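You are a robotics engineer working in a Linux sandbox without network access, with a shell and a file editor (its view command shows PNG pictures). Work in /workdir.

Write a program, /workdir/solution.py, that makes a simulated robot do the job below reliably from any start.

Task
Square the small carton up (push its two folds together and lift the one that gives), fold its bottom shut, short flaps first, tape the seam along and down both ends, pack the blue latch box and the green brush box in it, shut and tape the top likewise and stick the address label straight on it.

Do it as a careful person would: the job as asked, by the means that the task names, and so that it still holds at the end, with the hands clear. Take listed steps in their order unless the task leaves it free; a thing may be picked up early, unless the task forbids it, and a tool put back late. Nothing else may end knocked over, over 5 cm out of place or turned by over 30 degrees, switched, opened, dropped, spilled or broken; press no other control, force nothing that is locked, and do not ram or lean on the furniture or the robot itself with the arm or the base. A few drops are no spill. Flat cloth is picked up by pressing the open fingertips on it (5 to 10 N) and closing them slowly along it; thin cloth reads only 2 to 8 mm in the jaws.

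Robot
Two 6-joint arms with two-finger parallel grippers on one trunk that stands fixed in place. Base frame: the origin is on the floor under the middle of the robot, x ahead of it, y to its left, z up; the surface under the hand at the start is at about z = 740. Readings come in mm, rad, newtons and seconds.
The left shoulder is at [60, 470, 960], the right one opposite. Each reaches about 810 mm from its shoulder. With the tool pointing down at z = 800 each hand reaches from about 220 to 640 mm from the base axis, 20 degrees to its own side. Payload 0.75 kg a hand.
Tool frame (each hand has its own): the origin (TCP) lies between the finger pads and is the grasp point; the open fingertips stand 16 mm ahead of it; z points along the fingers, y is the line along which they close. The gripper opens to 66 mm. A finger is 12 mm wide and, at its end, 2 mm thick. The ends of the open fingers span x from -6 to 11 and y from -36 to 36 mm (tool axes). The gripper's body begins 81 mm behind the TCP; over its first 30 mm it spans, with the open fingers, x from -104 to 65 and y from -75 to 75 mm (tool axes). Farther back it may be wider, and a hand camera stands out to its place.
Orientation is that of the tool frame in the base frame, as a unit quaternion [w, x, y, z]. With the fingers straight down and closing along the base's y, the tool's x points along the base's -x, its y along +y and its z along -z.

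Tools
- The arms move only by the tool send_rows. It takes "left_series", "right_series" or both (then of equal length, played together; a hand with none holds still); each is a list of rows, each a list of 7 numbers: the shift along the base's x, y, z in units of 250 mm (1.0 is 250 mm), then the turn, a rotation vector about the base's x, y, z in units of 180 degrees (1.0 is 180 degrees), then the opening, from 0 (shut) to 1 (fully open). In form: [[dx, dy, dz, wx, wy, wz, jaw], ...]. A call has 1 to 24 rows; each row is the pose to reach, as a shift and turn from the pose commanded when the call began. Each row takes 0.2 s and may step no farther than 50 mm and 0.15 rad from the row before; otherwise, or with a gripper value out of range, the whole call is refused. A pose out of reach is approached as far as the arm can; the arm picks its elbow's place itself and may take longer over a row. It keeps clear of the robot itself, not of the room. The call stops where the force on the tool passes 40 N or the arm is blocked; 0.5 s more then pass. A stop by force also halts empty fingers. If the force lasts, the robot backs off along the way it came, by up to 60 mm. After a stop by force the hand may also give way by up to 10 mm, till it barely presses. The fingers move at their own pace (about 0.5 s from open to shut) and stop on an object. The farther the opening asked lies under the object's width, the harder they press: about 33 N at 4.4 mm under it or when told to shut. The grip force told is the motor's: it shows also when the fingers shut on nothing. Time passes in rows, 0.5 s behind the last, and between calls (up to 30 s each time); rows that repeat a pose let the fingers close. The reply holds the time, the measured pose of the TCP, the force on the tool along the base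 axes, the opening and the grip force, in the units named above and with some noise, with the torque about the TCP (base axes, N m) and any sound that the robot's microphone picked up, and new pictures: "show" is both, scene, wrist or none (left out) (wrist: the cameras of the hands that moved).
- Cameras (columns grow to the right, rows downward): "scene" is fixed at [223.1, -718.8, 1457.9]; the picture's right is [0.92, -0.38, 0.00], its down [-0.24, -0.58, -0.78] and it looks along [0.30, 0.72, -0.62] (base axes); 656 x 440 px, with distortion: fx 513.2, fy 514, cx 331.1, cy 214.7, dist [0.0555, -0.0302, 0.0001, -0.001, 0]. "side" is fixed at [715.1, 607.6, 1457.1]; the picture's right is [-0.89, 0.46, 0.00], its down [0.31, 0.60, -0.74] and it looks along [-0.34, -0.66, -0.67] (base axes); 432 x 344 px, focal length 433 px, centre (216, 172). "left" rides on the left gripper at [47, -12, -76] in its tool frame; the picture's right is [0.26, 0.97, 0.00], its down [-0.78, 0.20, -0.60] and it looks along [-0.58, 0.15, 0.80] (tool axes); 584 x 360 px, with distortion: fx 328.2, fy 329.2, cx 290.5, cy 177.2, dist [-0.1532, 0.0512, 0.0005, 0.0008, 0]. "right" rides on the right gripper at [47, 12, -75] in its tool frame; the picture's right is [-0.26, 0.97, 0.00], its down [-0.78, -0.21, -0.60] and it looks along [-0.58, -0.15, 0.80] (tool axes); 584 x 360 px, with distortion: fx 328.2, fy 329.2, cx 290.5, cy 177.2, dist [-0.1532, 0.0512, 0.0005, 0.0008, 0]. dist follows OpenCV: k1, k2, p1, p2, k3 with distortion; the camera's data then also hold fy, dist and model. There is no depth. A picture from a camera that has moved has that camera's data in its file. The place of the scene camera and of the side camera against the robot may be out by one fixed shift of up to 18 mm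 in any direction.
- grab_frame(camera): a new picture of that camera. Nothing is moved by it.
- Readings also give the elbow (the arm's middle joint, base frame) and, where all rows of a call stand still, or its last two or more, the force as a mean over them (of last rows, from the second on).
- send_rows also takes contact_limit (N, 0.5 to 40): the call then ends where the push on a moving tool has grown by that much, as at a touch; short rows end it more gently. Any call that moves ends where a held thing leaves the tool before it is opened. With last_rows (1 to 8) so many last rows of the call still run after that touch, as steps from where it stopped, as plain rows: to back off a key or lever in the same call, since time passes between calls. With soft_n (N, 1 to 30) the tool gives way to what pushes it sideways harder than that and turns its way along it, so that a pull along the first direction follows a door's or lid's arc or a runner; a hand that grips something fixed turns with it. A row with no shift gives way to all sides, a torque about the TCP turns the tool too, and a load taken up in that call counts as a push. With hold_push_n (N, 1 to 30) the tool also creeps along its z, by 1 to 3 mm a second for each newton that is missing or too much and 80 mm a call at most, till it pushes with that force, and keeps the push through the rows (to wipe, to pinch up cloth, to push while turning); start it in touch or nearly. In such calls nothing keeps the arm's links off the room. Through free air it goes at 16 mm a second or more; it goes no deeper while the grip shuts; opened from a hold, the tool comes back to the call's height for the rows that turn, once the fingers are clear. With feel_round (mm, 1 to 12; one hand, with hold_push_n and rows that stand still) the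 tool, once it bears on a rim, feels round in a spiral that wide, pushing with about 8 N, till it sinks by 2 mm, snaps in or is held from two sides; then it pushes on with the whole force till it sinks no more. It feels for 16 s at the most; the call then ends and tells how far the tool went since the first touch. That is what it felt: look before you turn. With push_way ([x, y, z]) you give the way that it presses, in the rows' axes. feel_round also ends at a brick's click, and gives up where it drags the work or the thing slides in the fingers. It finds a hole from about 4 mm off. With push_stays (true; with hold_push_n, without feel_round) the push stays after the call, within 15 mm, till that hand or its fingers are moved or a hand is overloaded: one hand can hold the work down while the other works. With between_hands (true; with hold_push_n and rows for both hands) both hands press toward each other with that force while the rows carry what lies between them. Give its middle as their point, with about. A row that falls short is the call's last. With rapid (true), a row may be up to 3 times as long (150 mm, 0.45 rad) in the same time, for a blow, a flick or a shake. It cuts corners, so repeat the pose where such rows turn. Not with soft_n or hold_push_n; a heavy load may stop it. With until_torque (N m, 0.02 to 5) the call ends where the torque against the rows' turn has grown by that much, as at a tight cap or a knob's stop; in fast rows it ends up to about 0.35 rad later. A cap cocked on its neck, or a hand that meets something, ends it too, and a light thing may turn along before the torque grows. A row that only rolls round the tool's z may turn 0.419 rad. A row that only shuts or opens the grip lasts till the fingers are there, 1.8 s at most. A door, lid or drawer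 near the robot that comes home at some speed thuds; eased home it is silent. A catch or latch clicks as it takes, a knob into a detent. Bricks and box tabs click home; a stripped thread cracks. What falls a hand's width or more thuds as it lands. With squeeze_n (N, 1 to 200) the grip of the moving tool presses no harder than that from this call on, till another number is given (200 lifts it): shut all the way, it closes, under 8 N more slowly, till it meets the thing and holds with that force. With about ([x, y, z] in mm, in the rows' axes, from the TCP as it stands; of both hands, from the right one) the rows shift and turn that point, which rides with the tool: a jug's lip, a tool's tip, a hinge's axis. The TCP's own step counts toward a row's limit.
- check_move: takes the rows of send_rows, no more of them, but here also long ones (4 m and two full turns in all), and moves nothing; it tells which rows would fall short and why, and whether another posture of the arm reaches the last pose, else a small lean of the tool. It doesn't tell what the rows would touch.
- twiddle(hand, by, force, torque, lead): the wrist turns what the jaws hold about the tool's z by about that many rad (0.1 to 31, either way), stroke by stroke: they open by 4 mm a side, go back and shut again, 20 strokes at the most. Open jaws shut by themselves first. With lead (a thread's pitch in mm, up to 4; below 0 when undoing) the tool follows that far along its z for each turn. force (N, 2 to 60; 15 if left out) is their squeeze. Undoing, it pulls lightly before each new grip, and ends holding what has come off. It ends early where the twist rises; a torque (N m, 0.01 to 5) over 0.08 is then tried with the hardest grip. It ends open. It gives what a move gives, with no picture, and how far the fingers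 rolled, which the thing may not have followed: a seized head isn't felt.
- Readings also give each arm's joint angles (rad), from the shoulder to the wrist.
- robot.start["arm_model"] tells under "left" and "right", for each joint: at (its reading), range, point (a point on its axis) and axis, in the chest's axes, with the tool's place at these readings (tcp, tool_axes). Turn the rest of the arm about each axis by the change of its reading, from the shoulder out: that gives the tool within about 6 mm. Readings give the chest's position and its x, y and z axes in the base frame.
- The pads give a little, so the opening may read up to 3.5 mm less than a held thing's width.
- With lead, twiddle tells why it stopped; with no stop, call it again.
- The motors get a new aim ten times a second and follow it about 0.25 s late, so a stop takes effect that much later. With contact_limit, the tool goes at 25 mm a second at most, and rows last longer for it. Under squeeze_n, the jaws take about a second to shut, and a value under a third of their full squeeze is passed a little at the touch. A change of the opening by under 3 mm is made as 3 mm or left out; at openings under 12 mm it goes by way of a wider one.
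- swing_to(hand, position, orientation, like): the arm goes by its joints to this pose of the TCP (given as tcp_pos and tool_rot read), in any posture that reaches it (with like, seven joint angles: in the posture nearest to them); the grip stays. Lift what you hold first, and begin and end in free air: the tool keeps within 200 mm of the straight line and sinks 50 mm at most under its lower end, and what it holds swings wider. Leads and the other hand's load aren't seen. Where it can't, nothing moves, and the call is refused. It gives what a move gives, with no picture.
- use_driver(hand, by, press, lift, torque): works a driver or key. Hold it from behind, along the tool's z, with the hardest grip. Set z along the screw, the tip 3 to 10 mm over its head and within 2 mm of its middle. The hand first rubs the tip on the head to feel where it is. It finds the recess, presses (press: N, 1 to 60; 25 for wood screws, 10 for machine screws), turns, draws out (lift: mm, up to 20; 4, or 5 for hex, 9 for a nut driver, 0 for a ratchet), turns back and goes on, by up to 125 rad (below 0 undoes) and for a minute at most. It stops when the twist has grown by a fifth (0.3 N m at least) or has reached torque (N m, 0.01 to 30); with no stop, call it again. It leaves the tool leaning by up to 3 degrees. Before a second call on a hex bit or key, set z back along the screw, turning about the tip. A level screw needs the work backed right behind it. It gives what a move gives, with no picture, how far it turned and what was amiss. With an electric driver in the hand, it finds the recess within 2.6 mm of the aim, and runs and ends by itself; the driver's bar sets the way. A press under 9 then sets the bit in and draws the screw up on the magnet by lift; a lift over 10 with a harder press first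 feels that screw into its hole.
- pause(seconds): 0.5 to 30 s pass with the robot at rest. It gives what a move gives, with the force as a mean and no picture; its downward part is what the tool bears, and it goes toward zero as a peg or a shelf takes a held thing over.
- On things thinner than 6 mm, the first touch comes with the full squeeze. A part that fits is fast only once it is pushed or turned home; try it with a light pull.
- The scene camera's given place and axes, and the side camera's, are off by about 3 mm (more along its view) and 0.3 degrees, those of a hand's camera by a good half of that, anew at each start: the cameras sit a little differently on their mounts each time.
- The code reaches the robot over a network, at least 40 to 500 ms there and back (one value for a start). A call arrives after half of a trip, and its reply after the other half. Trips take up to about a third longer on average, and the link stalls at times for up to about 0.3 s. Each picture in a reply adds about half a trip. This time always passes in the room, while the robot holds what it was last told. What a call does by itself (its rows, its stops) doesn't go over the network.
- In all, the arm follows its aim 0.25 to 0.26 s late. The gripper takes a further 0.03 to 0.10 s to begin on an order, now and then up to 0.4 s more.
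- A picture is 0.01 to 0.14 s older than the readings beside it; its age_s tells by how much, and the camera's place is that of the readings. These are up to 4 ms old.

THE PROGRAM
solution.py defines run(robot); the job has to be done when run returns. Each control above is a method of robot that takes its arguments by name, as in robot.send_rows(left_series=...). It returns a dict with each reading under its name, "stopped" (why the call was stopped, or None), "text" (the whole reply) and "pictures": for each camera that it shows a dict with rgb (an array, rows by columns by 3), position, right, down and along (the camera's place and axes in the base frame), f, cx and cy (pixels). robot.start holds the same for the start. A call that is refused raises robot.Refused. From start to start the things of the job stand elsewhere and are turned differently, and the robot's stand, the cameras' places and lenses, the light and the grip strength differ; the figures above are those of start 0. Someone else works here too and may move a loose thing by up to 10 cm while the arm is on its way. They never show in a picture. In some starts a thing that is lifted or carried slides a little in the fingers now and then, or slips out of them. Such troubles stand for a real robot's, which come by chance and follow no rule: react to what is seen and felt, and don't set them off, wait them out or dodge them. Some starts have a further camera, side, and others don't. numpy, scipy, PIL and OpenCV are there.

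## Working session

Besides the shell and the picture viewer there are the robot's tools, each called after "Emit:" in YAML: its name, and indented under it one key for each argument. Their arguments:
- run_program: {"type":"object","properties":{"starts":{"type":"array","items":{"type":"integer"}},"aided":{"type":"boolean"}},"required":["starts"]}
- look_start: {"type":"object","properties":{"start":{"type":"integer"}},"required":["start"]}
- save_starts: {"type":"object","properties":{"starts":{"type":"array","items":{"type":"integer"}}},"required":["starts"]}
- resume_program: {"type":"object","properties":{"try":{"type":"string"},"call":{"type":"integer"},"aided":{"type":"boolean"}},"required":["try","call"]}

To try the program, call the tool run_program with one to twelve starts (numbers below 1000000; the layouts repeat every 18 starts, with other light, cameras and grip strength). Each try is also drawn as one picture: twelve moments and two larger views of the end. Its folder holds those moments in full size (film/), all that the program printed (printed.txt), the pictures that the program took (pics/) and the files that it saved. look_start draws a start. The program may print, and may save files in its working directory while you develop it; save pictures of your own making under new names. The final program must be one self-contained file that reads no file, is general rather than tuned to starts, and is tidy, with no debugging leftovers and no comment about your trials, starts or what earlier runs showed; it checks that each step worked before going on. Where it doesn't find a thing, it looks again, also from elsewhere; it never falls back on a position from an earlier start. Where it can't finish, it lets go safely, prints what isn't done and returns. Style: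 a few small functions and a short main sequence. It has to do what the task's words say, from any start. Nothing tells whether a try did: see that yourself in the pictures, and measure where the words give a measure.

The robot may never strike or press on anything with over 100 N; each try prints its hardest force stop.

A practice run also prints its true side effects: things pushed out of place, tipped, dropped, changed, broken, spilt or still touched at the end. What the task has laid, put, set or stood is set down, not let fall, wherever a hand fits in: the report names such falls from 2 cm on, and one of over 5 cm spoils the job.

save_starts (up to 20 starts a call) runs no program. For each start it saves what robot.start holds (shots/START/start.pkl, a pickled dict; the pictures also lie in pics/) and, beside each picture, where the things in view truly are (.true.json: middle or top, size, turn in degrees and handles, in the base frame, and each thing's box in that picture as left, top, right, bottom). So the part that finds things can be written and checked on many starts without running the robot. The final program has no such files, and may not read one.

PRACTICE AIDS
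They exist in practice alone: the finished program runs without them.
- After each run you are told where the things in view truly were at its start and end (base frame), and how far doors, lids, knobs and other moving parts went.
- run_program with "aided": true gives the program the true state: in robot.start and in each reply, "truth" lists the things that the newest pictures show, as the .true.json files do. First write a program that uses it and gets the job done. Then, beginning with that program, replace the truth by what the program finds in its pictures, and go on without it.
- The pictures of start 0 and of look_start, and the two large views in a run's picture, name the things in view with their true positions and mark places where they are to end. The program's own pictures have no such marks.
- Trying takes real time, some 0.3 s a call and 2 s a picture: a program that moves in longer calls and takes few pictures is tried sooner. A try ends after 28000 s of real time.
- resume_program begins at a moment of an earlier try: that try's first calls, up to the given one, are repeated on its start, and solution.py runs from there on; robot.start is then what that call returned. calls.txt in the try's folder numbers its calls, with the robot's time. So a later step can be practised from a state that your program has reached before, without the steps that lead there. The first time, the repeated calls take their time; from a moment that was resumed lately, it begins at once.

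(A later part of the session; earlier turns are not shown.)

```bash
cd /workdir; ls; ls dev; wc -l dev/*.py
```

```text
__pycache__
dev
pics
runs
shots
solution.py
start0
tmp
build.py
calib_test.py
calls.py
core.py
crop.py
devtools.py
dry.py
e1.py
e10.py
e11.py
e12.py
e13.py
e14.py
e15.py
e16.py
e17.py
e18.py
e2.py
e3.py
e4.py
e5.py
e6.py
e7.py
e8.py
e9.py
geo.py
gun.py
jointdata.py
kin.py
last.sh
layouts.py
lib0.py
mont.py
vis.py
    8 dev/build.py
   49 dev/calib_test.py
    7 dev/calls.py
  245 dev/core.py
   13 dev/crop.py
   93 dev/devtools.py
   64 dev/dry.py
   25 dev/e1.py
   23 dev/e10.py
   27 dev/e11.py
   29 dev/e12.py
   41 dev/e13.py
   24 dev/e14.py
   13 dev/e15.py
   11 dev/e16.py
   17 dev/e17.py
   17 dev/e18.py
   17 dev/e2.py
   19 dev/e3.py
   24 dev/e4.py
   16 dev/e5.py
   20 dev/e6.py
   17 dev/e7.py
   14 dev/e8.py
   13 dev/e9.py
   32 dev/geo.py
   33 dev/gun.py
   30 dev/jointdata.py
   29 dev/kin.py
   25 dev/layouts.py
  111 dev/lib0.py
   15 dev/mont.py
   20 dev/vis.py
 1141 total
```

```bash
cd /workdir; cat dev/core.py dev/devtools.py dev/gun.py dev/e18.py
```

```text
import math
import cv2
import numpy as np
from scipy.ndimage import map_coordinates
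from scipy.optimize import least_squares
from scipy.spatial.transform import Rotation

X, Y, Z = np.eye(3)
HANDS = ('left', 'right')
SIDE = {'left': -1, 'right': 1}
SHOULDER = {'left': np.array([60., 470., 960.]), 'right': np.array([60., -470., 960.])}
UPPER, CRANK, FORE, HAND, TIP = 300., 60., 300., 199.7, 16.
LOW = np.array([-3.05, -1.81, 0.04, -3.05, -1.83, -3.05])
HIGH = np.array([3.05, 1.22, 3.10, 3.05, 2.19, 3.05])
LAG = np.radians([0.18, 1.2, 0.53, 0.13, 0.17, 0.2])
GIVE = np.radians([0.3, 0.26, 0.17, 0.7, 0.5, 3.3]) / 1000
TABLE = 740.


def vec(*v):
    return np.array(v, float)


def unit(v):
    return np.asarray(v, float) / np.linalg.norm(v)


def turn(w):
    return Rotation.from_rotvec(w).as_matrix()


def rot(axis, degrees):
    return turn(unit(axis) * math.radians(degrees))


def rotvec(R):
    return Rotation.from_matrix(R).as_rotvec()


def frame(z, y):
    """Axes with z along z and y as near to y as can be."""
    z = unit(z)
    y = unit(y - z * np.dot(y, z))
    return np.column_stack([np.cross(y, z), y, z])


def ry(a):
    c, s = math.cos(a), math.sin(a)
    return np.array([[c, 0, s], [0, 1, 0], [-s, 0, c]])


def rz(a):
    c, s = math.cos(a), math.sin(a)
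    return np.array([[c, -s, 0], [s, c, 0], [0, 0, 1]])


def tilt(heading, lean, roll=0):
    """Tool pointing down, leaned toward a heading and rolled about itself (degrees)."""
    return rz(math.radians(heading)) @ ry(math.radians(180 - lean)) @ rz(math.radians(roll))


def tip(point, R):
    """The tool pose that puts the fingertips at a point."""
    return np.asarray(point, float) - TIP * R[:, 2], R


def forward(hand, q):
    s = SIDE[hand]
    waist = rz(s * q[0])
    fore = waist @ ry(q[1] + q[2])
    R = fore @ rz(s * q[3]) @ ry(q[4]) @ rz(s * q[5])
    return SHOULDER[hand] + waist @ ry(q[1]) @ vec(CRANK, 0, UPPER) + FORE * fore[:, 2] + HAND * R[:, 2], R


def inverse(hand, p, R, near):
    """Joint angles for a tool pose, in the posture nearest to near; beyond reach the arm is stretched."""
    s = SIDE[hand]
    w = p - HAND * R[:, 2] - SHOULDER[hand]
    upper, crank = math.hypot(UPPER, CRANK), math.atan2(CRANK, UPPER)
    d = min(np.linalg.norm(w), upper + FORE - 1)
    bend = math.acos((d * d - upper ** 2 - FORE ** 2) / (2 * upper * FORE))
    lift = math.atan2(math.hypot(w[0], w[1]), w[2]) - math.atan2(FORE * math.sin(bend), upper + FORE * math.cos(bend))
    q = [s * math.atan2(w[1], w[0]), lift - crank, bend + crank]
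    M = (rz(s * q[0]) @ ry(q[1] + q[2])).T @ R
    options = []
    for k in (1, -1):
        wrist = vec(s * math.atan2(k * M[1, 2], k * M[0, 2]), k * math.acos(np.clip(M[2, 2], -1, 1)),
                    s * math.atan2(k * M[2, 1], -k * M[2, 0]))
        wrist += 2 * math.pi * np.round((near[3:] - wrist) / (2 * math.pi))
        options.append(np.r_[q, wrist])
    return min(options, key=lambda o: np.abs(o - near).sum())


def droop(hand, q):
    """How far the arm's weight turns its joints from where they are told to be."""
    p, R = forward(hand, q)
    return np.radians([0, 0.0027 * math.hypot(*(p - 100 * R[:, 2] - SHOULDER[hand])[:2]), 0.22, 0, 0, 0])


def give(hand, q, force, local):
    """How far the joints must be told past their angles for a point of the tool to exert a force."""
    if not force.any():
        return np.zeros(6)
    places = [p + R @ local for p, R in (forward(hand, q + d) for d in np.vstack([np.zeros(6), 1e-5 * np.eye(6)]))]
    return GIVE * ((np.array(places[1:]) - places[0]) @ force) / 1e-5


def blend(a, b, t):
    return a[0] + t * (b[0] - a[0]), turn(t * rotvec(b[1] @ a[1].T)) @ a[1]


def steps(a, b, mm, rad):
    return max(1, math.ceil(np.linalg.norm(b[0] - a[0]) / mm - 1e-6), math.ceil(np.linalg.norm(rotvec(b[1] @ a[1].T)) / rad - 1e-6))


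class Arm:
    """One arm: where it truly is, where it was told to be, and what lies between the two."""

    def __init__(self, hand, reply):
        self.hand, self.offset, self.jaw = hand, np.zeros(6), 1.
        self.push, self.point, self.weight, self.mass = np.zeros(3), TIP * Z, 0., np.zeros(3)
        self.read(reply)
        self.settle()
        self.told = self.told[0], frame(-Z, self.reading[1][:, 1])

    def read(self, reply):
        w, x, y, z = reply[self.hand + '_tool_rot']
        self.reading = vec(*reply[self.hand + '_tcp_pos']), Rotation.from_quat([x, y, z, w]).as_matrix()
        self.q = inverse(self.hand, *self.reading, np.delete(reply[self.hand + '_joint angles'], 2))
        self.gap, self.force = reply[self.hand + '_finger_gap'], vec(*reply[self.hand + '_contact_force'])

    def settle(self):
        self.told, self.aim, self.sag = forward(self.hand, self.q - droop(self.hand, self.q)), self.q + self.offset, np.zeros(6)

    @property
    def pose(self):
        return forward(self.hand, self.q + self.offset)

    @property
    def goal(self):
        return forward(self.hand, self.aim)

    @property
    def tip(self):
        p, R = self.pose
        return p + TIP * R[:, 2]

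    @property
    def miss(self):
        return self.pose[0] - self.goal[0]

    def commands(self, joints, push):
        """Poses to command for a run of true joint angles, leading each joint by its friction and its load."""
        poses, play, held = [], np.zeros(6), self.aim.copy()
        for q, force in zip(joints, np.linspace(self.push, push, len(joints) + 1)[1:]):
            play = np.clip(play + (q - held) / math.radians(0.15), -1, 1)
            held = q
            rest = q - self.offset + self.sag - droop(self.hand, q)
            rest += give(self.hand, q, force, self.point) + give(self.hand, q, self.weight * Z, self.mass)
            poses.append(forward(self.hand, rest + LAG * play))
        self.push = push
        return poses + [poses[-1], forward(self.hand, rest)]


class Body:
    """Both arms, moved by true poses."""

    def __init__(self, robot):
        self.robot, self.reply = robot, robot.start
        self.arm = {h: Arm(h, robot.start) for h in HANDS}
        self.left, self.right = self.arm['left'], self.arm['right']

    def take(self, reply):
        self.reply = reply
        for arm in self.arm.values():
            arm.read(reply)
        return reply

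    def play(self, joints, jaws=None, push=None, **options):
        """Runs the arms through lists of joint angles, one a row. False if the robot stopped them."""
        poses = {h: [self.arm[h].told] + self.arm[h].commands(q, (push or {}).get(h, self.arm[h].push)) for h, q in joints.items()}
        rows = {h: [] for h in poses}
        for i in range(1, len(next(iter(poses.values())))):
            n = max(steps(p[i - 1], p[i], 48, 0.145) for p in poses.values())
            for h, p in poses.items():
                rows[h] += [blend(p[i - 1], p[i], k / n) for k in range(1, n + 1)]
        count = len(next(iter(rows.values())))
        opening = {h: np.linspace(self.arm[h].jaw, (jaws or {}).get(h, self.arm[h].jaw), count - 1)[1:] for h in rows}
        for chunk in np.array_split(np.arange(count), math.ceil(count / 24)):
            series = {h + '_series': [] for h in rows}
            for h in rows:
                p0, R0 = self.arm[h].told
                for i in chunk:
                    p, R = rows[h][i]
                    self.arm[h].jaw = opening[h][min(i, count - 3)]
                    series[h + '_series'].append(np.r_[(p - p0) / 250, rotvec(R @ R0.T) / math.pi, self.arm[h].jaw].tolist())
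            stopped = self.take(self.robot.send_rows(**series, **options))['stopped']
            for h in rows:
                if stopped:
                    self.arm[h].settle()
                else:
                    self.arm[h].told = rows[h][chunk[-1]]
            if stopped:
                return False
        for h, q in joints.items():
            self.arm[h].aim = q[-1]
        return True

    def move(self, ways, speed=35, jaws=None, **options):
        """Takes each hand straight from pose to pose of its list, both in step; speed is in mm a row."""
        ways = {h: [self.arm[h].goal] + (w if isinstance(w, list) else [w]) for h, w in ways.items()}
        joints = {h: [self.arm[h].aim] for h in ways}
        for i in range(1, len(next(iter(ways.values())))):
            n = max(steps(w[i - 1], w[i], speed, min(0.12, speed / 120)) for w in ways.values())
            for h, w in ways.items():
                for k in range(1, n + 1):
                    joints[h].append(inverse(h, *blend(w[i - 1], w[i], k / n), joints[h][-1]))
        return self.play({h: q[1:] for h, q in joints.items()}, jaws, **options)

    def shift(self, by, speed=10, **options):
        return self.move({h: (self.arm[h].goal[0] + d, self.arm[h].goal[1]) for h, d in by.items()}, speed, **options)

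    def swing(self, goals, jaws=None, wrist=(0, 1.5, 0)):
        """Takes each hand to a pose by its joints, ending with the wrist near the given angles."""
        ends = {h: inverse(h, *g, vec(0, 0, 0, *wrist)) for h, g in goals.items()}
        n = max(2, *(math.ceil(np.abs(q - self.arm[h].aim).max() / 0.11) for h, q in ends.items()))
        return self.play({h: list(np.linspace(self.arm[h].aim, q, n + 1)[1:]) for h, q in ends.items()}, jaws)

    def trim(self, *hands, within=1.5):
        """In free air: brings the hands onto their goals, and learns how far they sag."""
        for _ in range(3):
            off = [h for h in hands if np.linalg.norm(self.arm[h].miss) > within]
            if not off:
                return
            aims = {h: [self.arm[h].aim] for h in off}
            for arm in (self.arm[h] for h in off):
                arm.sag = arm.sag + 0.7 * (arm.aim - arm.q - arm.offset)
                arm.aim = arm.q + arm.offset
            self.play(aims)

    def grip(self, hand, jaw, **options):
        arm = self.arm[hand]
        arm.jaw = jaw
        self.take(self.robot.send_rows(**{hand + '_series': [[0] * 6 + [jaw]] * 3}, **options))
        return arm.gap
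import pickle
np.set_printoptions(precision=1, suppress=True, linewidth=200)
LOG = open('log.txt', 'w')
def log(*a): print(*a, file=LOG, flush=True)
class Rec:
    def __init__(s, robot):
        s._r = robot; s.start = robot.start; s.Refused = robot.Refused; s.f = open('calls.pkl', 'wb'); s.n = 0; s.body = None; s.truth = {}
        pickle.dump(('start', {}, s.strip(robot.start), None), s.f)
    def strip(s, r): return {k: (v if k != 'pictures' else {c: {a: b for a, b in p.items() if a != 'rgb'} for c, p in v.items()}) for k, v in r.items()}
    def __getattr__(s, n):
        def f(**k):
            r = getattr(s._r, n)(**k); s.n += 1
            pickle.dump((n, k, s.strip(r), None), s.f); s.f.flush()
            s.truth.update({t['name']: t for t in r.get('truth', [])})
            if r.get('stopped'): log('  #%d STOP' % s.n, r['stopped'][:110])
            for l in r['text'].split('\n'):
                if 'sound' in l or 'heard' in l or 'microphone' in l: log('  #%d' % s.n, l[:100])
            return r
        return f
def state(b):
    T = {t['name']: t for t in b.reply.get('truth', [])}
    f = lambda n: ('%d' % round(T['small carton ' + n]['now'])) if 'small carton ' + n in T else '?'
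    w = f('left wall') if f('left wall') != '?' else f('right wall')
    s = 'w%s' % w + ''.join(' %s[%s]' % (e[0], ' '.join(f('%s %s flap' % (k, e)) for k in ('left', 'right', 'front', 'back'))) for e in ('bottom', 'top'))
    return s + ' ' + cstate(b)
def say(b, tag='', hands=HANDS, st=True):
    i = lambda v: '(' + ' '.join('%d' % round(x) for x in v) + ')'
    log('#%d %s %ds' % (b.robot.n, tag, b.reply['time_s']), *['%s%s e%s F%s g%d' % (h[0].upper(), i(b.arm[h].tip), i(b.arm[h].miss), i(b.arm[h].force), b.arm[h].gap) for h in hands], state(b) if st else '')
def snap(b, *cams):
    for c in cams or ('scene',): b.robot.grab_frame(camera=c)
def mark(b, name, **extra):
    st = {h: dict(offset=a.offset, jaw=a.jaw, told=a.told, aim=a.aim, sag=a.sag, push=a.push, point=a.point, weight=a.weight, mass=a.mass) for h, a in b.arm.items()}
    pickle.dump(dict(v=2, n=b.robot.n, arms=st, truth=b.robot.truth, extra=extra), open('mark_%s.pkl' % name, 'wb')); log('== mark', name, 'call', b.robot.n)
def begin(robot):
    b = Body(Rec(robot)); b.extra = {}
    b.robot.truth.update({t['name']: t for t in robot.start.get('truth', [])})
    if RESUME:
        import base64
        st = pickle.loads(base64.b64decode(RESUME)); b.robot.n = st['n']; b.extra = st['extra']
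        b.robot.truth = {**st['truth'], **b.robot.truth}
        for h, a in b.arm.items(): a.__dict__.update(st['arms'][h])
        if 'v' not in st:
            for a, w in ((b.left, [.86, -.73, .08]), (b.right, [-.96, -.86, .06])):
                a.told = a.told[0] + vec(0, -.9, 8.5), a.told[1] @ turn(np.radians(w)); a.sag = np.zeros(6)
        return b
    b.left.offset = np.radians([1.5, .1, .35, -3.5, -1.7, 1.5]); b.right.offset = np.radians([.4, .8, -.4, -2.2, .46, -1.3])
    for a in b.arm.values(): a.aim = a.q + a.offset; a.jaw = 1. if a.gap > 60 else 0.
    return b
def at(point, R, local): return np.asarray(point, float) - R @ np.asarray(local, float), R
def where(arm, local): return arm.pose[0] + arm.pose[1] @ np.asarray(local, float)
def servo(b, h, target, local=(0, 0, 16), axes=(0, 1, 2), n=4, tol=0.7):
    for _ in range(n):
        d = np.zeros(3); e = np.asarray(target, float) - where(b.arm[h], local)
        d[list(axes)] = e[list(axes)]
        if np.linalg.norm(d) < tol: break
        b.shift({h: d * 0.9}, 5)
def wall(b): return b.robot.truth['small carton left wall']['now']
def cframe(b):
    """true carton frame: centre, axes (e1 to left wall, e2 front->back, e3 bottom->top)"""
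    T = {t['name']: t for t in b.reply['truth']}; A, P = [], []
    for n, d, h in (('left', vec(111.75, 0, 0), 46.7), ('right', vec(-111.75, 0, 0), 46.7), ('back', vec(0, 76.75, 0), 50.7), ('front', vec(0, -76.75, 0), 50.7)):
        w = T.get('small carton %s wall' % n if n != 'front' else 'small carton')
        if w: A.append(d); P.append(w['centre'])
        for e, s in (('bottom', -1), ('top', 1)):
            f = T.get('small carton %s %s flap' % (n, e))
            if f: A.append(d + s * h * Z); P.append(f['pivot'])
    A, P = np.array(A), np.array(P, float)
    R = Rotation.align_vectors(P - P.mean(0), A - A.mean(0))[0].as_matrix()
    return P.mean(0) - R @ A.mean(0), R
def cstate(b):
    try: c, R = cframe(b)
    except Exception: return ''
    return 'c(%d %d %d) h%d e1z%.2f e2z%.2f e3z%.2f' % (*c, math.degrees(math.atan2(R[1, 0], R[0, 0])), *R[2])
def around(pose, point, R): return point + R @ (pose[0] - point), R @ pose[1]
def flat(deg): return vec(math.cos(math.radians(deg)), math.sin(math.radians(deg)), 0)
def look_pose(hand, eye, target, up, row=80):
    """Tool pose that puts the hand camera at eye, with target on the middle column at this row; up is the picture's up."""
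    s = -SIDE[hand]; right = unit([.26 * s, .97, 0]); along = unit([-.58, .15 * s, .80]); down = np.cross(along, right)
    ray = unit(along + down * (row - 177) / 329)
    R = frame(np.asarray(target, float) - eye, up) @ frame(ray, -down).T
    return eye - R @ vec(47, -12 * s, -75.5), R
DRY = False
def work(b, nominal=(390, -110, 866.3), heading=140):
    """centre and heading (toward the near-left end) of the standing carton"""
    if DRY: return vec(*nominal), heading
    c, R = cframe(b); hd = math.degrees(math.atan2(R[1, 0], R[0, 0]))
    return c, (hd - heading + 90) % 180 - 90 + heading
sg = {'left': 1, 'right': -1}
def leaning(toward, deg, y): return frame(-Z * math.cos(math.radians(deg)) - toward * math.sin(math.radians(deg)), y)
def thing(b, name):
    t = b.robot.truth.get(name); return t and {k: v for k, v in t.items() if k not in ('name', 'box', 'size')}
def news(b):
    log('   names', [n for n in b.robot.truth if not n.startswith('small carton')])
SKEW = 40.5
GRIP = vec(-190, 31, -2), rot(Y, -SKEW) @ frame(-Z, -Y)
def gun_hand(p, G): return p + G @ GRIP[0], G @ GRIP[1]
def gun_axes(f, g): return np.column_stack([f, Z, np.cross(f, Z)]) @ rz(-math.radians(g))
def in_tool(p): return GRIP[1].T @ (p - GRIP[0])
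def gun_true(b):
    t = {t['name']: t for t in b.reply['truth']}.get('yellow tape gun')
    if not t or DRY: return ''
    p, R = b.right.pose; G = R @ GRIP[1].T; o = p - G @ GRIP[0]
    ce, ha = G.T @ (vec(*t['centre']) - o), G.T @ (vec(*t['handles'][0]) - o); a = ce - ha
    return '   gun off %s skew %+.1f gamma %+.1f T%s' % (ha - vec(-235, 33.5, 0), -math.degrees(math.atan2(a[2], a[0])), 10.3 - math.degrees(math.atan2(a[1], math.hypot(a[0], a[2]))), np.round(1000 * G.T @ vec(*b.reply.get('right_wrist_torque', (0, 0, 0)))))
def take_gun(b, o, G, f, to):
    r = b.right; up = lambda z: gun_hand(o + z * Z, G)
    b.swing({'right': up(110)}, {'right': 1}, wrist=(0, 1, 2.5)); b.move({'right': up(45)}, 25); b.trim('right'); b.move({'right': up(0)}, 10); b.grip('right', 0); say(b, 'grip', ['right'], 0); log(gun_true(b))
    r.weight, r.mass, r.point = 4., in_tool(vec(-115, 48, 0)), in_tool(vec(0, 0, 0))
    b.move({'right': up(60)}, 8); say(b, 'lift', ['right'], 0); log(gun_true(b))
    p = up(280)[0]; yaw = math.degrees(math.atan2(f[1], f[0]) - math.atan2(G[1, 1], G[0, 1])) % 360; G1 = G @ rot(Y, 45)
    b.move({'right': [(up(170)[0], G @ GRIP[1]), (p, G1 @ GRIP[1])]}, 20); say(b, 'pitched', ['right'], 0); log(gun_true(b))
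    b.move({'right': [(p + t * (to[0] + 30 * Z - p) * vec(.7, .7, 1), rot(Z, yaw * t) @ G1 @ GRIP[1]) for t in (.25, .5, .75, 1)] + [to]}, 15); b.trim('right'); say(b, 'upright', ['right'], 0); log(gun_true(b))
FLEX = math.radians(4.2) / 1000
def gun_pose(p, G, force):
    p, R = gun_hand(p, G); w = G[:, 2]
    torque = np.cross(-G @ GRIP[0], force) + np.cross(G @ (vec(-115, 48, 0) - GRIP[0]), 5.0 * Z)
    return p, turn(w * FLEX * (torque @ w)) @ R
def roller(b):
    p, R = b.right.pose; w = (R @ GRIP[1].T)[:, 2]
    return p + turn(w * FLEX * 1000 * (vec(*b.reply.get('right_wrist_torque', (0, 0, 0))) @ w)) @ R @ b.right.point
def true_roller(b):
    t = {t['name']: t for t in b.reply['truth']}.get('yellow tape gun')
    if not t or DRY: return np.zeros(3)
    ce, ha = vec(*t['centre']), vec(*t['handles'][0]); w = (b.right.pose[1] @ GRIP[1].T)[:, 2]; a = unit(ce - ha); w = unit(w - a * (w @ a))
    u = rot(w, -10.3) @ a
    return ce + 141.5 * u - 50.5 * np.cross(w, u)
def run(robot):
    b = begin(robot); r = b.right; r.weight = 4.5
    snap(b, 'scene'); c, hd = vec(367, -65, 866.3), 137; d = flat(hd); n = flat(hd - 90); f = -d; zt = c[2] + 54.2; o = vec(c[0], c[1], zt); A = np.array([d, n, Z])
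    def go(tag, pts, speed, push, cams=()):
        b.move({'right': [gun_pose(o + z * Z + a * d, gun_axes(f, g), push) for a, z, g in pts]}, speed, push={'right': push}); p = A @ (roller(b) - o)
        log('#%d %s roller' % (b.robot.n, tag), p, 'true', A @ (true_roller(b) - o), r.force, gun_true(b)[-24:]); snap(b, *cams) if cams else 0
        return p
    top = go('light', [(100, 12, 30)], 6, -3.5 * Z)[2]
    for a in range(108, 150, 6):
        p = go('feel', [(a, 12, 30)], 4, -3.5 * Z)
        if p[2] < top - 9: break
    go('corner', [(a + 2, top - 30, 30)], 4, -2 * d - Z); p = go('wall', [(a, top - 32, 30)], 4, -7 * d); z = top - 57
    p = go('down', [(p[0], z, 30)], 5, -7 * d, ['scene']); a = p[0]; z += top - 57 - p[2]; mark(b, 'down', a=a, z=z)
    for g in (45, 52, 58, 64, 70, 76, 82):
        go('cut%d' % g, [(a, z, g)], 6, -3 * d)
        if 'snap' in b.reply['text']: break
    snap(b, 'scene'); go('back', [(a + 8, z - 12, g)], 3, 0 * d); go('away', [(a + 30, z - 10, g)], 10, 0 * d, ['scene', 'side']); mark(b, 'cut')
```

Emit:
resume_program:
  try: "034_start13"
  call: 129
  aided: true

```text
start 13: the program ran to its end; ended at 331 s after 16 calls; force stops 0; side effects: spares carton front bottom is still touched; spares gun is still touched; picture: runs/035_start13/film.png
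truly, at the start (base frame, mm): small carton middle [445.0, -55.0, 742.0], turned -90.0 degrees; blue latch box middle [562.0, 100.0, 760.0], turned -76.0 degrees; small carton inside top [400.0, -55.0, 818.0], turned -90.0 degrees; green brush box middle [321.0, 248.0, 756.0], turned -106.0 degrees; address label middle [550.0, 220.0, 815.0], turned -90.0 degrees; label feeder middle [576.0, 220.0, 777.0], turned -90.0 degrees; small carton back bottom flap middle [356.0, -205.0, 751.0], turned to 0.0 degrees (shut 90.0, open 0.0); small carton front bottom flap middle [356.0, -55.0, 742.0], turned to 0.0 degrees (shut 90.0, open 0.0); small carton left bottom flap middle [360.0, -20.0, 748.0], turned to 0.0 degrees (shut 90.0, open 0.0); small carton left wall middle [445.0, -20.0, 748.0], turned to 2.0 degrees (shut 90.0, open 0.0); small carton back wall middle [445.0, -205.0, 751.0], turned to 178.0 degrees (shut 90.0, open 0.0); small carton left top flap middle [530.0, -20.0, 748.0], turned to 0.0 degrees (shut 90.0, open 0.0); small carton back top flap middle [534.0, -205.0, 751.0], turned to 0.0 degrees (shut 90.0, open 0.0); small carton front top flap middle [534.0, -55.0, 742.0], turned to 0.0 degrees (shut 90.0, open 0.0)
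truly, at the end (base frame, mm): small carton middle [421.0, -10.0, 866.0], turned 136.0 degrees; blue latch box middle [563.0, 113.0, 760.0], turned -89.0 degrees; small carton inside top [368.0, -65.0, 911.0], turned 136.0 degrees; green brush box middle [321.0, 248.0, 756.0], turned -106.0 degrees; address label middle [550.0, 220.0, 815.0], turned -90.0 degrees; small carton front bottom flap middle [395.0, -38.0, 917.0], turned to 90.5 degrees (shut 90.0, open 0.0); yellow tape gun middle [222.0, 74.0, 994.0], turned -45.0 degrees; small carton right bottom flap middle [317.0, -15.0, 910.0], turned to 94.4 degrees (shut 90.0, open 0.0); small carton back bottom flap middle [344.0, -96.0, 917.0], turned to 90.1 degrees (shut 90.0, open 0.0); small carton left bottom flap middle [422.0, -118.0, 912.0], turned to 92.0 degrees (shut 90.0, open 0.0); small carton right wall middle [289.0, 11.0, 866.0], turned to 91.3 degrees (shut 90.0, open 0.0); small carton back wall middle [317.0, -123.0, 866.0], turned to 88.7 degrees (shut 90.0, open 0.0); small carton left wall middle [450.0, -144.0, 866.0], turned to 91.3 degrees (shut 90.0, open 0.0); small carton left top flap middle [450.0, -144.0, 782.0], turned to 0.7 degrees (shut 90.0, open 0.0); small carton back top flap middle [318.0, -123.0, 778.0], turned to 1.1 degrees (shut 90.0, open 0.0); label feeder middle [576.0, 220.0, 777.0], turned -90.0 degrees
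truly, parts that move: small carton back bottom flap turns from 90 (shut) to 0 (open) degrees: 0 at the start, 0 to 90.5 on the way, 90.1 at the end; small carton front bottom flap turns from 90 (shut) to 0 (open) degrees: 0 at the start, 0 to 90.5 on the way, 90.5 at the end; small carton left bottom flap turns from 90 (shut) to 0 (open) degrees: 0 at the start, 0 to 93.1 on the way, 92 at the end; small carton left wall turns from 90 (shut) to 0 (open) degrees: 2 at the start, 2 to 91.3 on the way, 91.3 at the end; small carton back wall turns from 90 (shut) to 0 (open) degrees: 178 at the start, 88.7 to 178 on the way, 88.7 at the end; small carton left top flap turns from 90 (shut) to 0 (open) degrees: 0 at the start, 0 to 0.7 on the way, 0.7 at the end; small carton back top flap turns from 90 (shut) to 0 (open) degrees: 0 at the start, 0 to 2.3 on the way, 1.1 at the end; small carton front top flap turns from 90 (shut) to 0 (open) degrees: 0 at the start, 0 to 0 on the way, 0 at the end
```

```bash
cd /workdir; cat runs/035_start13/log.txt; ls runs/035_start13/pics; cat dev/last.sh dev/crop.py dev/build.py dev/dry.py
```

```text
#131 light roller [100.1  -3.1   6.2] true [92.4 -2.1 10.7] [-1.1  8.2  0.8] 4.1 T[ -26. -242.  160.]
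#132 feel roller [105.3  -3.4   9.3] true [99.5 -1.9 10.7] [-2.1  9.1  1.2] 3.6 T[  22. -254.  329.]
  #133 heard: rip
#133 feel roller [111.2  -1.7  10.5] true [107.5   1.6   9.7] [-1.1 10.6  2.1] 3.0 T[  10. -298.  398.]
#134 feel roller [129.5  -4.8  -3. ] true [123.3  -2.3  -2. ] [  0.7 -11.9  -6.6] 1.0 T[ -16.  235. -288.]
  #135 heard: rip
#135 corner roller [130.4  -5.2 -35.2] true [124.   -1.9 -34.8] [-5.4 11.  -2.1] 0.7 T[  43. -278. -640.]
#136 wall roller [122.7  -5.3 -31.4] true [123.3  -1.  -37.2] [-6.5 13.6 -2.7]  T[   49.  -200. -1132.]
  #137 heard: rip
#137 down roller [122.8  -6.1 -53. ] true [123.   -2.3 -58.9] [-3.2 -8.5 -5.4]  T[ -100.   246. -1188.]
== mark down call 138
#139 cut45 roller [113.2  -5.2 -54.2] true [122.6  -2.9 -65.9] [-1.5  6.1 -5.5] 6.0 T[  47.   74. -421.]
  #140 heard: snap
#140 cut52 roller [114.3  -4.9 -50.4] true [123.6  -1.6 -60.6] [-1.4  6.7 -3. ] 5.4 T[  -8.  112. -384.]
#142 back roller [130.   -4.9 -63.8] true [142.1  -4.  -74.4] [-0.5  1.4 -3.9] 5.8 T[  16. -112. -273.]
#143 away roller [152.4  -4.1 -61.7] true [166.1   0.3 -72.6] [ 0.4 -3.  -5. ] 6.0 T[ -30.   36. -253.]
== mark cut call 145
175_scene.json
175_scene.png
183_scene.json
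183_scene.png
186_scene.json
186_scene.png
189_scene.json
189_scene.png
190_side.json
190_side.png
#!/bin/bash
# usage: last.sh npics cols scale [gamma]
cd /workdir; date +%T; D=$(ls -d runs/* | tail -1); echo $D; cut -c1-200 $D/log.txt; tail -n 6 $D/printed.txt
[ -n "$1" ] && python3 dev/mont.py tmp/a.png ${2:-3} ${3:-1} ${4:-0.7} $(ls $D/pics/*.png | grep -v 000_ | tail -$1)
# crop.py out scale cx,cy,cz half files...   (crop round a base-frame point)
import sys, json, cv2, numpy as np
out, sc, P, half = sys.argv[1], float(sys.argv[2]), np.array([float(x) for x in sys.argv[3].split(',')]), float(sys.argv[4]); T=[]
for f in sys.argv[5:]:
    c=json.load(open(f[:-4]+'.json')); c=c.get('camera',c) if isinstance(c.get('camera'),dict) else c
    d=P-np.array(c['position']); z=d@np.array(c['along']); fx=c.get('f',c.get('fx'))
    u=c['cx']+fx*(d@np.array(c['right']))/z; v=c['cy']+fx*(d@np.array(c['down']))/z; h=fx*half/z
    n=int(sc); k=n/(2*h); M=np.array([[k,0,n/2-k*u],[0,k,n/2-k*v]])
    im=cv2.warpAffine(cv2.imread(f),M,(n,n),flags=cv2.INTER_CUBIC); im=(255*(im/255.)**0.7).astype(np.uint8)
    cv2.putText(im,f.split('/')[-1],(3,12),0,0.4,(0,255,255),1); T.append(im)
cols=min(len(T),max(1,1400//int(sc)))
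while len(T)%cols: T.append(0*T[0])
cv2.imwrite(out,np.vstack([np.hstack(T[i:i+cols]) for i in range(0,len(T),cols)]))
# usage: build.py exp.py [run-number markname]
import sys, glob, base64, pickle
src=open('/workdir/dev/core.py').read(); res='None'
if len(sys.argv)>2:
    d=glob.glob('/workdir/runs/%03d_*'%int(sys.argv[2]))[0]; raw=open(d+'/mark_%s.pkl'%sys.argv[3],'rb').read()
    res=repr(base64.b64encode(raw).decode()); print('resume', d.split('/')[-1], 'call', pickle.loads(raw)['n'])
open('/workdir/solution.py','w').write(src+'\nRESUME = %s\n'%res+open('/workdir/dev/devtools.py').read()+''.join(open('/workdir/dev/'+f).read() for f in sys.argv[1].split('+')))
import py_compile; py_compile.compile('/workdir/solution.py',doraise=True)
"""Dry run of solution.py against a perfect robot: reports joint limits, reach, and hand-to-table/hand-to-hand clearances."""
import sys, os, pickle, base64, json, glob, numpy as np
sys.path.insert(0, '/workdir'); os.chdir('/workdir/tmp')
import importlib.util
spec = importlib.util.spec_from_file_location('sol', '/workdir/solution.py'); S = importlib.util.module_from_spec(spec); spec.loader.exec_module(S)
from scipy.spatial.transform import Rotation
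def hull(jaw):
    g = 2 + 33 * jaw
    P = [(x, s * g, 16) for x in (-6, 11) for s in (1, -1)] + [(x, s * (g + 10), -40) for x in (-10, 15) for s in (1, -1)]
    P += [(x, y, z) for x in (-25, 0, 25) for y in (-75, -40, 0, 40, 75) for z in (-81, -111)]
    P += [(x, y, z) for x in (-104, -65, 65) for y in (-25, 25) for z in (-81, -125)]
    P += [(x, y, z) for x in (-30, 30) for y in (-30, 30) for z in (-150, -200)]
    return np.array(P, float)
class Fake:
    class Refused(Exception): pass
    def __init__(s):
        s.start = pickle.load(open('/workdir/shots/13/start.pkl', 'rb')); s.t = 0; s.n = 0
        s.off = {'left': np.radians([1.5, .1, .35, -3.5, -1.7, 1.5]), 'right': np.radians([.4, .8, -.4, -2.2, .46, -1.3])}
        s.told, s.q, s.jaw, s.sag = {}, {}, {}, {h: np.zeros(6) for h in S.HANDS}
        from layouts import layout
        s.truth = list(layout(13).values())
        if 'yellow tape gun' not in [t['name'] for t in s.truth]: s.truth.append(dict(name='yellow tape gun', centre=[459, -476, 769], yaw=10, handles=[[370, -509, 769]]))
        for h in S.HANDS:
            a = S.Arm(h, s.start); s.told[h], s.q[h], s.jaw[h] = a.told, a.q - S.droop(h, a.q), 1.
        if getattr(S, 'RESUME', None):
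            st = pickle.loads(base64.b64decode(S.RESUME)); s.n = st['n']; s.truth = list({**{t['name']: t for t in s.truth}, **st['truth']}.values())
            for h in S.HANDS:
                a = st['arms'][h]; s.told[h], s.q[h], s.jaw[h], s.sag[h], s.off[h] = a['told'], a['aim'] - a['offset'] + a['sag'], a['jaw'], a['sag'], a['offset']
                s.q[h] = s.q[h] - S.droop(h, a['aim'])
                if 'v' not in st: s.told[h] = (a['told'][0] + S.vec(0, -.9, 8.5), a['told'][1] @ S.turn(np.radians([.86, -.73, .08] if h == 'left' else [-.96, -.86, .06]))); s.q[h] = s.q[h] - a['sag']; s.sag[h] = np.zeros(6)
        s.start = dict(s.start, **s.reply())
    def reply(s):
        r = dict(time_s=s.t, stopped=None, text='', pictures={}, truth=s.truth)
        for h in S.HANDS:
            q = s.q[h] - s.sag[h] + S.droop(h, s.q[h]); p, R = S.forward(h, q); x, y, z, w = Rotation.from_matrix(R).as_quat()
            r.update({h + '_tcp_pos': list(p), h + '_tool_rot': [w, x, y, z], h + '_joint angles': list(np.insert(q, 2, 0)), h + '_finger_gap': 66 * s.jaw[h], h + '_contact_force': [0, 0, 0]})
        return r
    def send_rows(s, left_series=None, right_series=None, **k):
        s.n += 1; ser = {h: r for h, r in (('left', left_series), ('right', right_series)) if r}; base = dict(s.told); W = {}
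        def warn(key, v):
            if v > 0: W[key] = max(W.get(key, 0), v)
        n = len(next(iter(ser.values()))); assert n <= 24
        for i in range(n):
            for h, rows in ser.items():
                r = np.array(rows[i]); p, R = base[h][0] + 250 * r[:3], S.turn(r[3:6] * np.pi) @ base[h][1]
                assert np.linalg.norm(p - s.told[h][0]) <= 50.01 and np.linalg.norm(S.rotvec(R @ s.told[h][1].T)) <= .1501
                q = S.inverse(h, p, R, s.q[h]); warn(h + ' jump', np.degrees(np.abs(q - s.q[h]).max()) - 20)
                s.told[h], s.q[h], s.jaw[h] = (p, R), q, r[6]
                warn(h + ' reach>595', np.linalg.norm(p - S.HAND * R[:, 2] - S.SHOULDER[h]) - 595)
                for j in range(6): warn('%s q%d' % (h, j + 1), np.degrees(max(S.LOW[j] - q[j], q[j] - S.HIGH[j])))
                warn(h + ' singular', 12 - abs(np.degrees(q[4])))
            P = {}
            for h in S.HANDS:
                p, R = S.forward(h, s.q[h] - s.sag[h] + S.droop(h, s.q[h]) + s.off[h]); P[h] = p + hull(s.jaw[h]) @ R.T
                warn(h + ' body<760', 760 - P[h][8:, 2].min())
                warn(h + ' platform', np.minimum(190 - P[h][:, 0], 850 - P[h][:, 2]).max())
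            warn('hands<35', 35 - np.linalg.norm(P['left'][:, None] - P['right'][None], axis=2).min())
        s.t += .2 * n + .9
        if W or len(sys.argv) > 1: print('#%d' % s.n, {k: round(float(v)) for k, v in W.items()}, *['%s%s' % (h[0], np.degrees(s.q[h]).round().astype(int)) for h in ser])
        return s.reply()
    def grab_frame(s, camera): s.n += 1; return dict(text='', pictures={}, truth=s.truth)
    def pause(s, seconds): s.n += 1; s.t += seconds; return s.reply()
sys.path.insert(0, '/workdir/dev')
S.DRY = True; f = Fake(); S.run(f); print('dry ok: %d s, calls %d' % (f.t, f.n))
```

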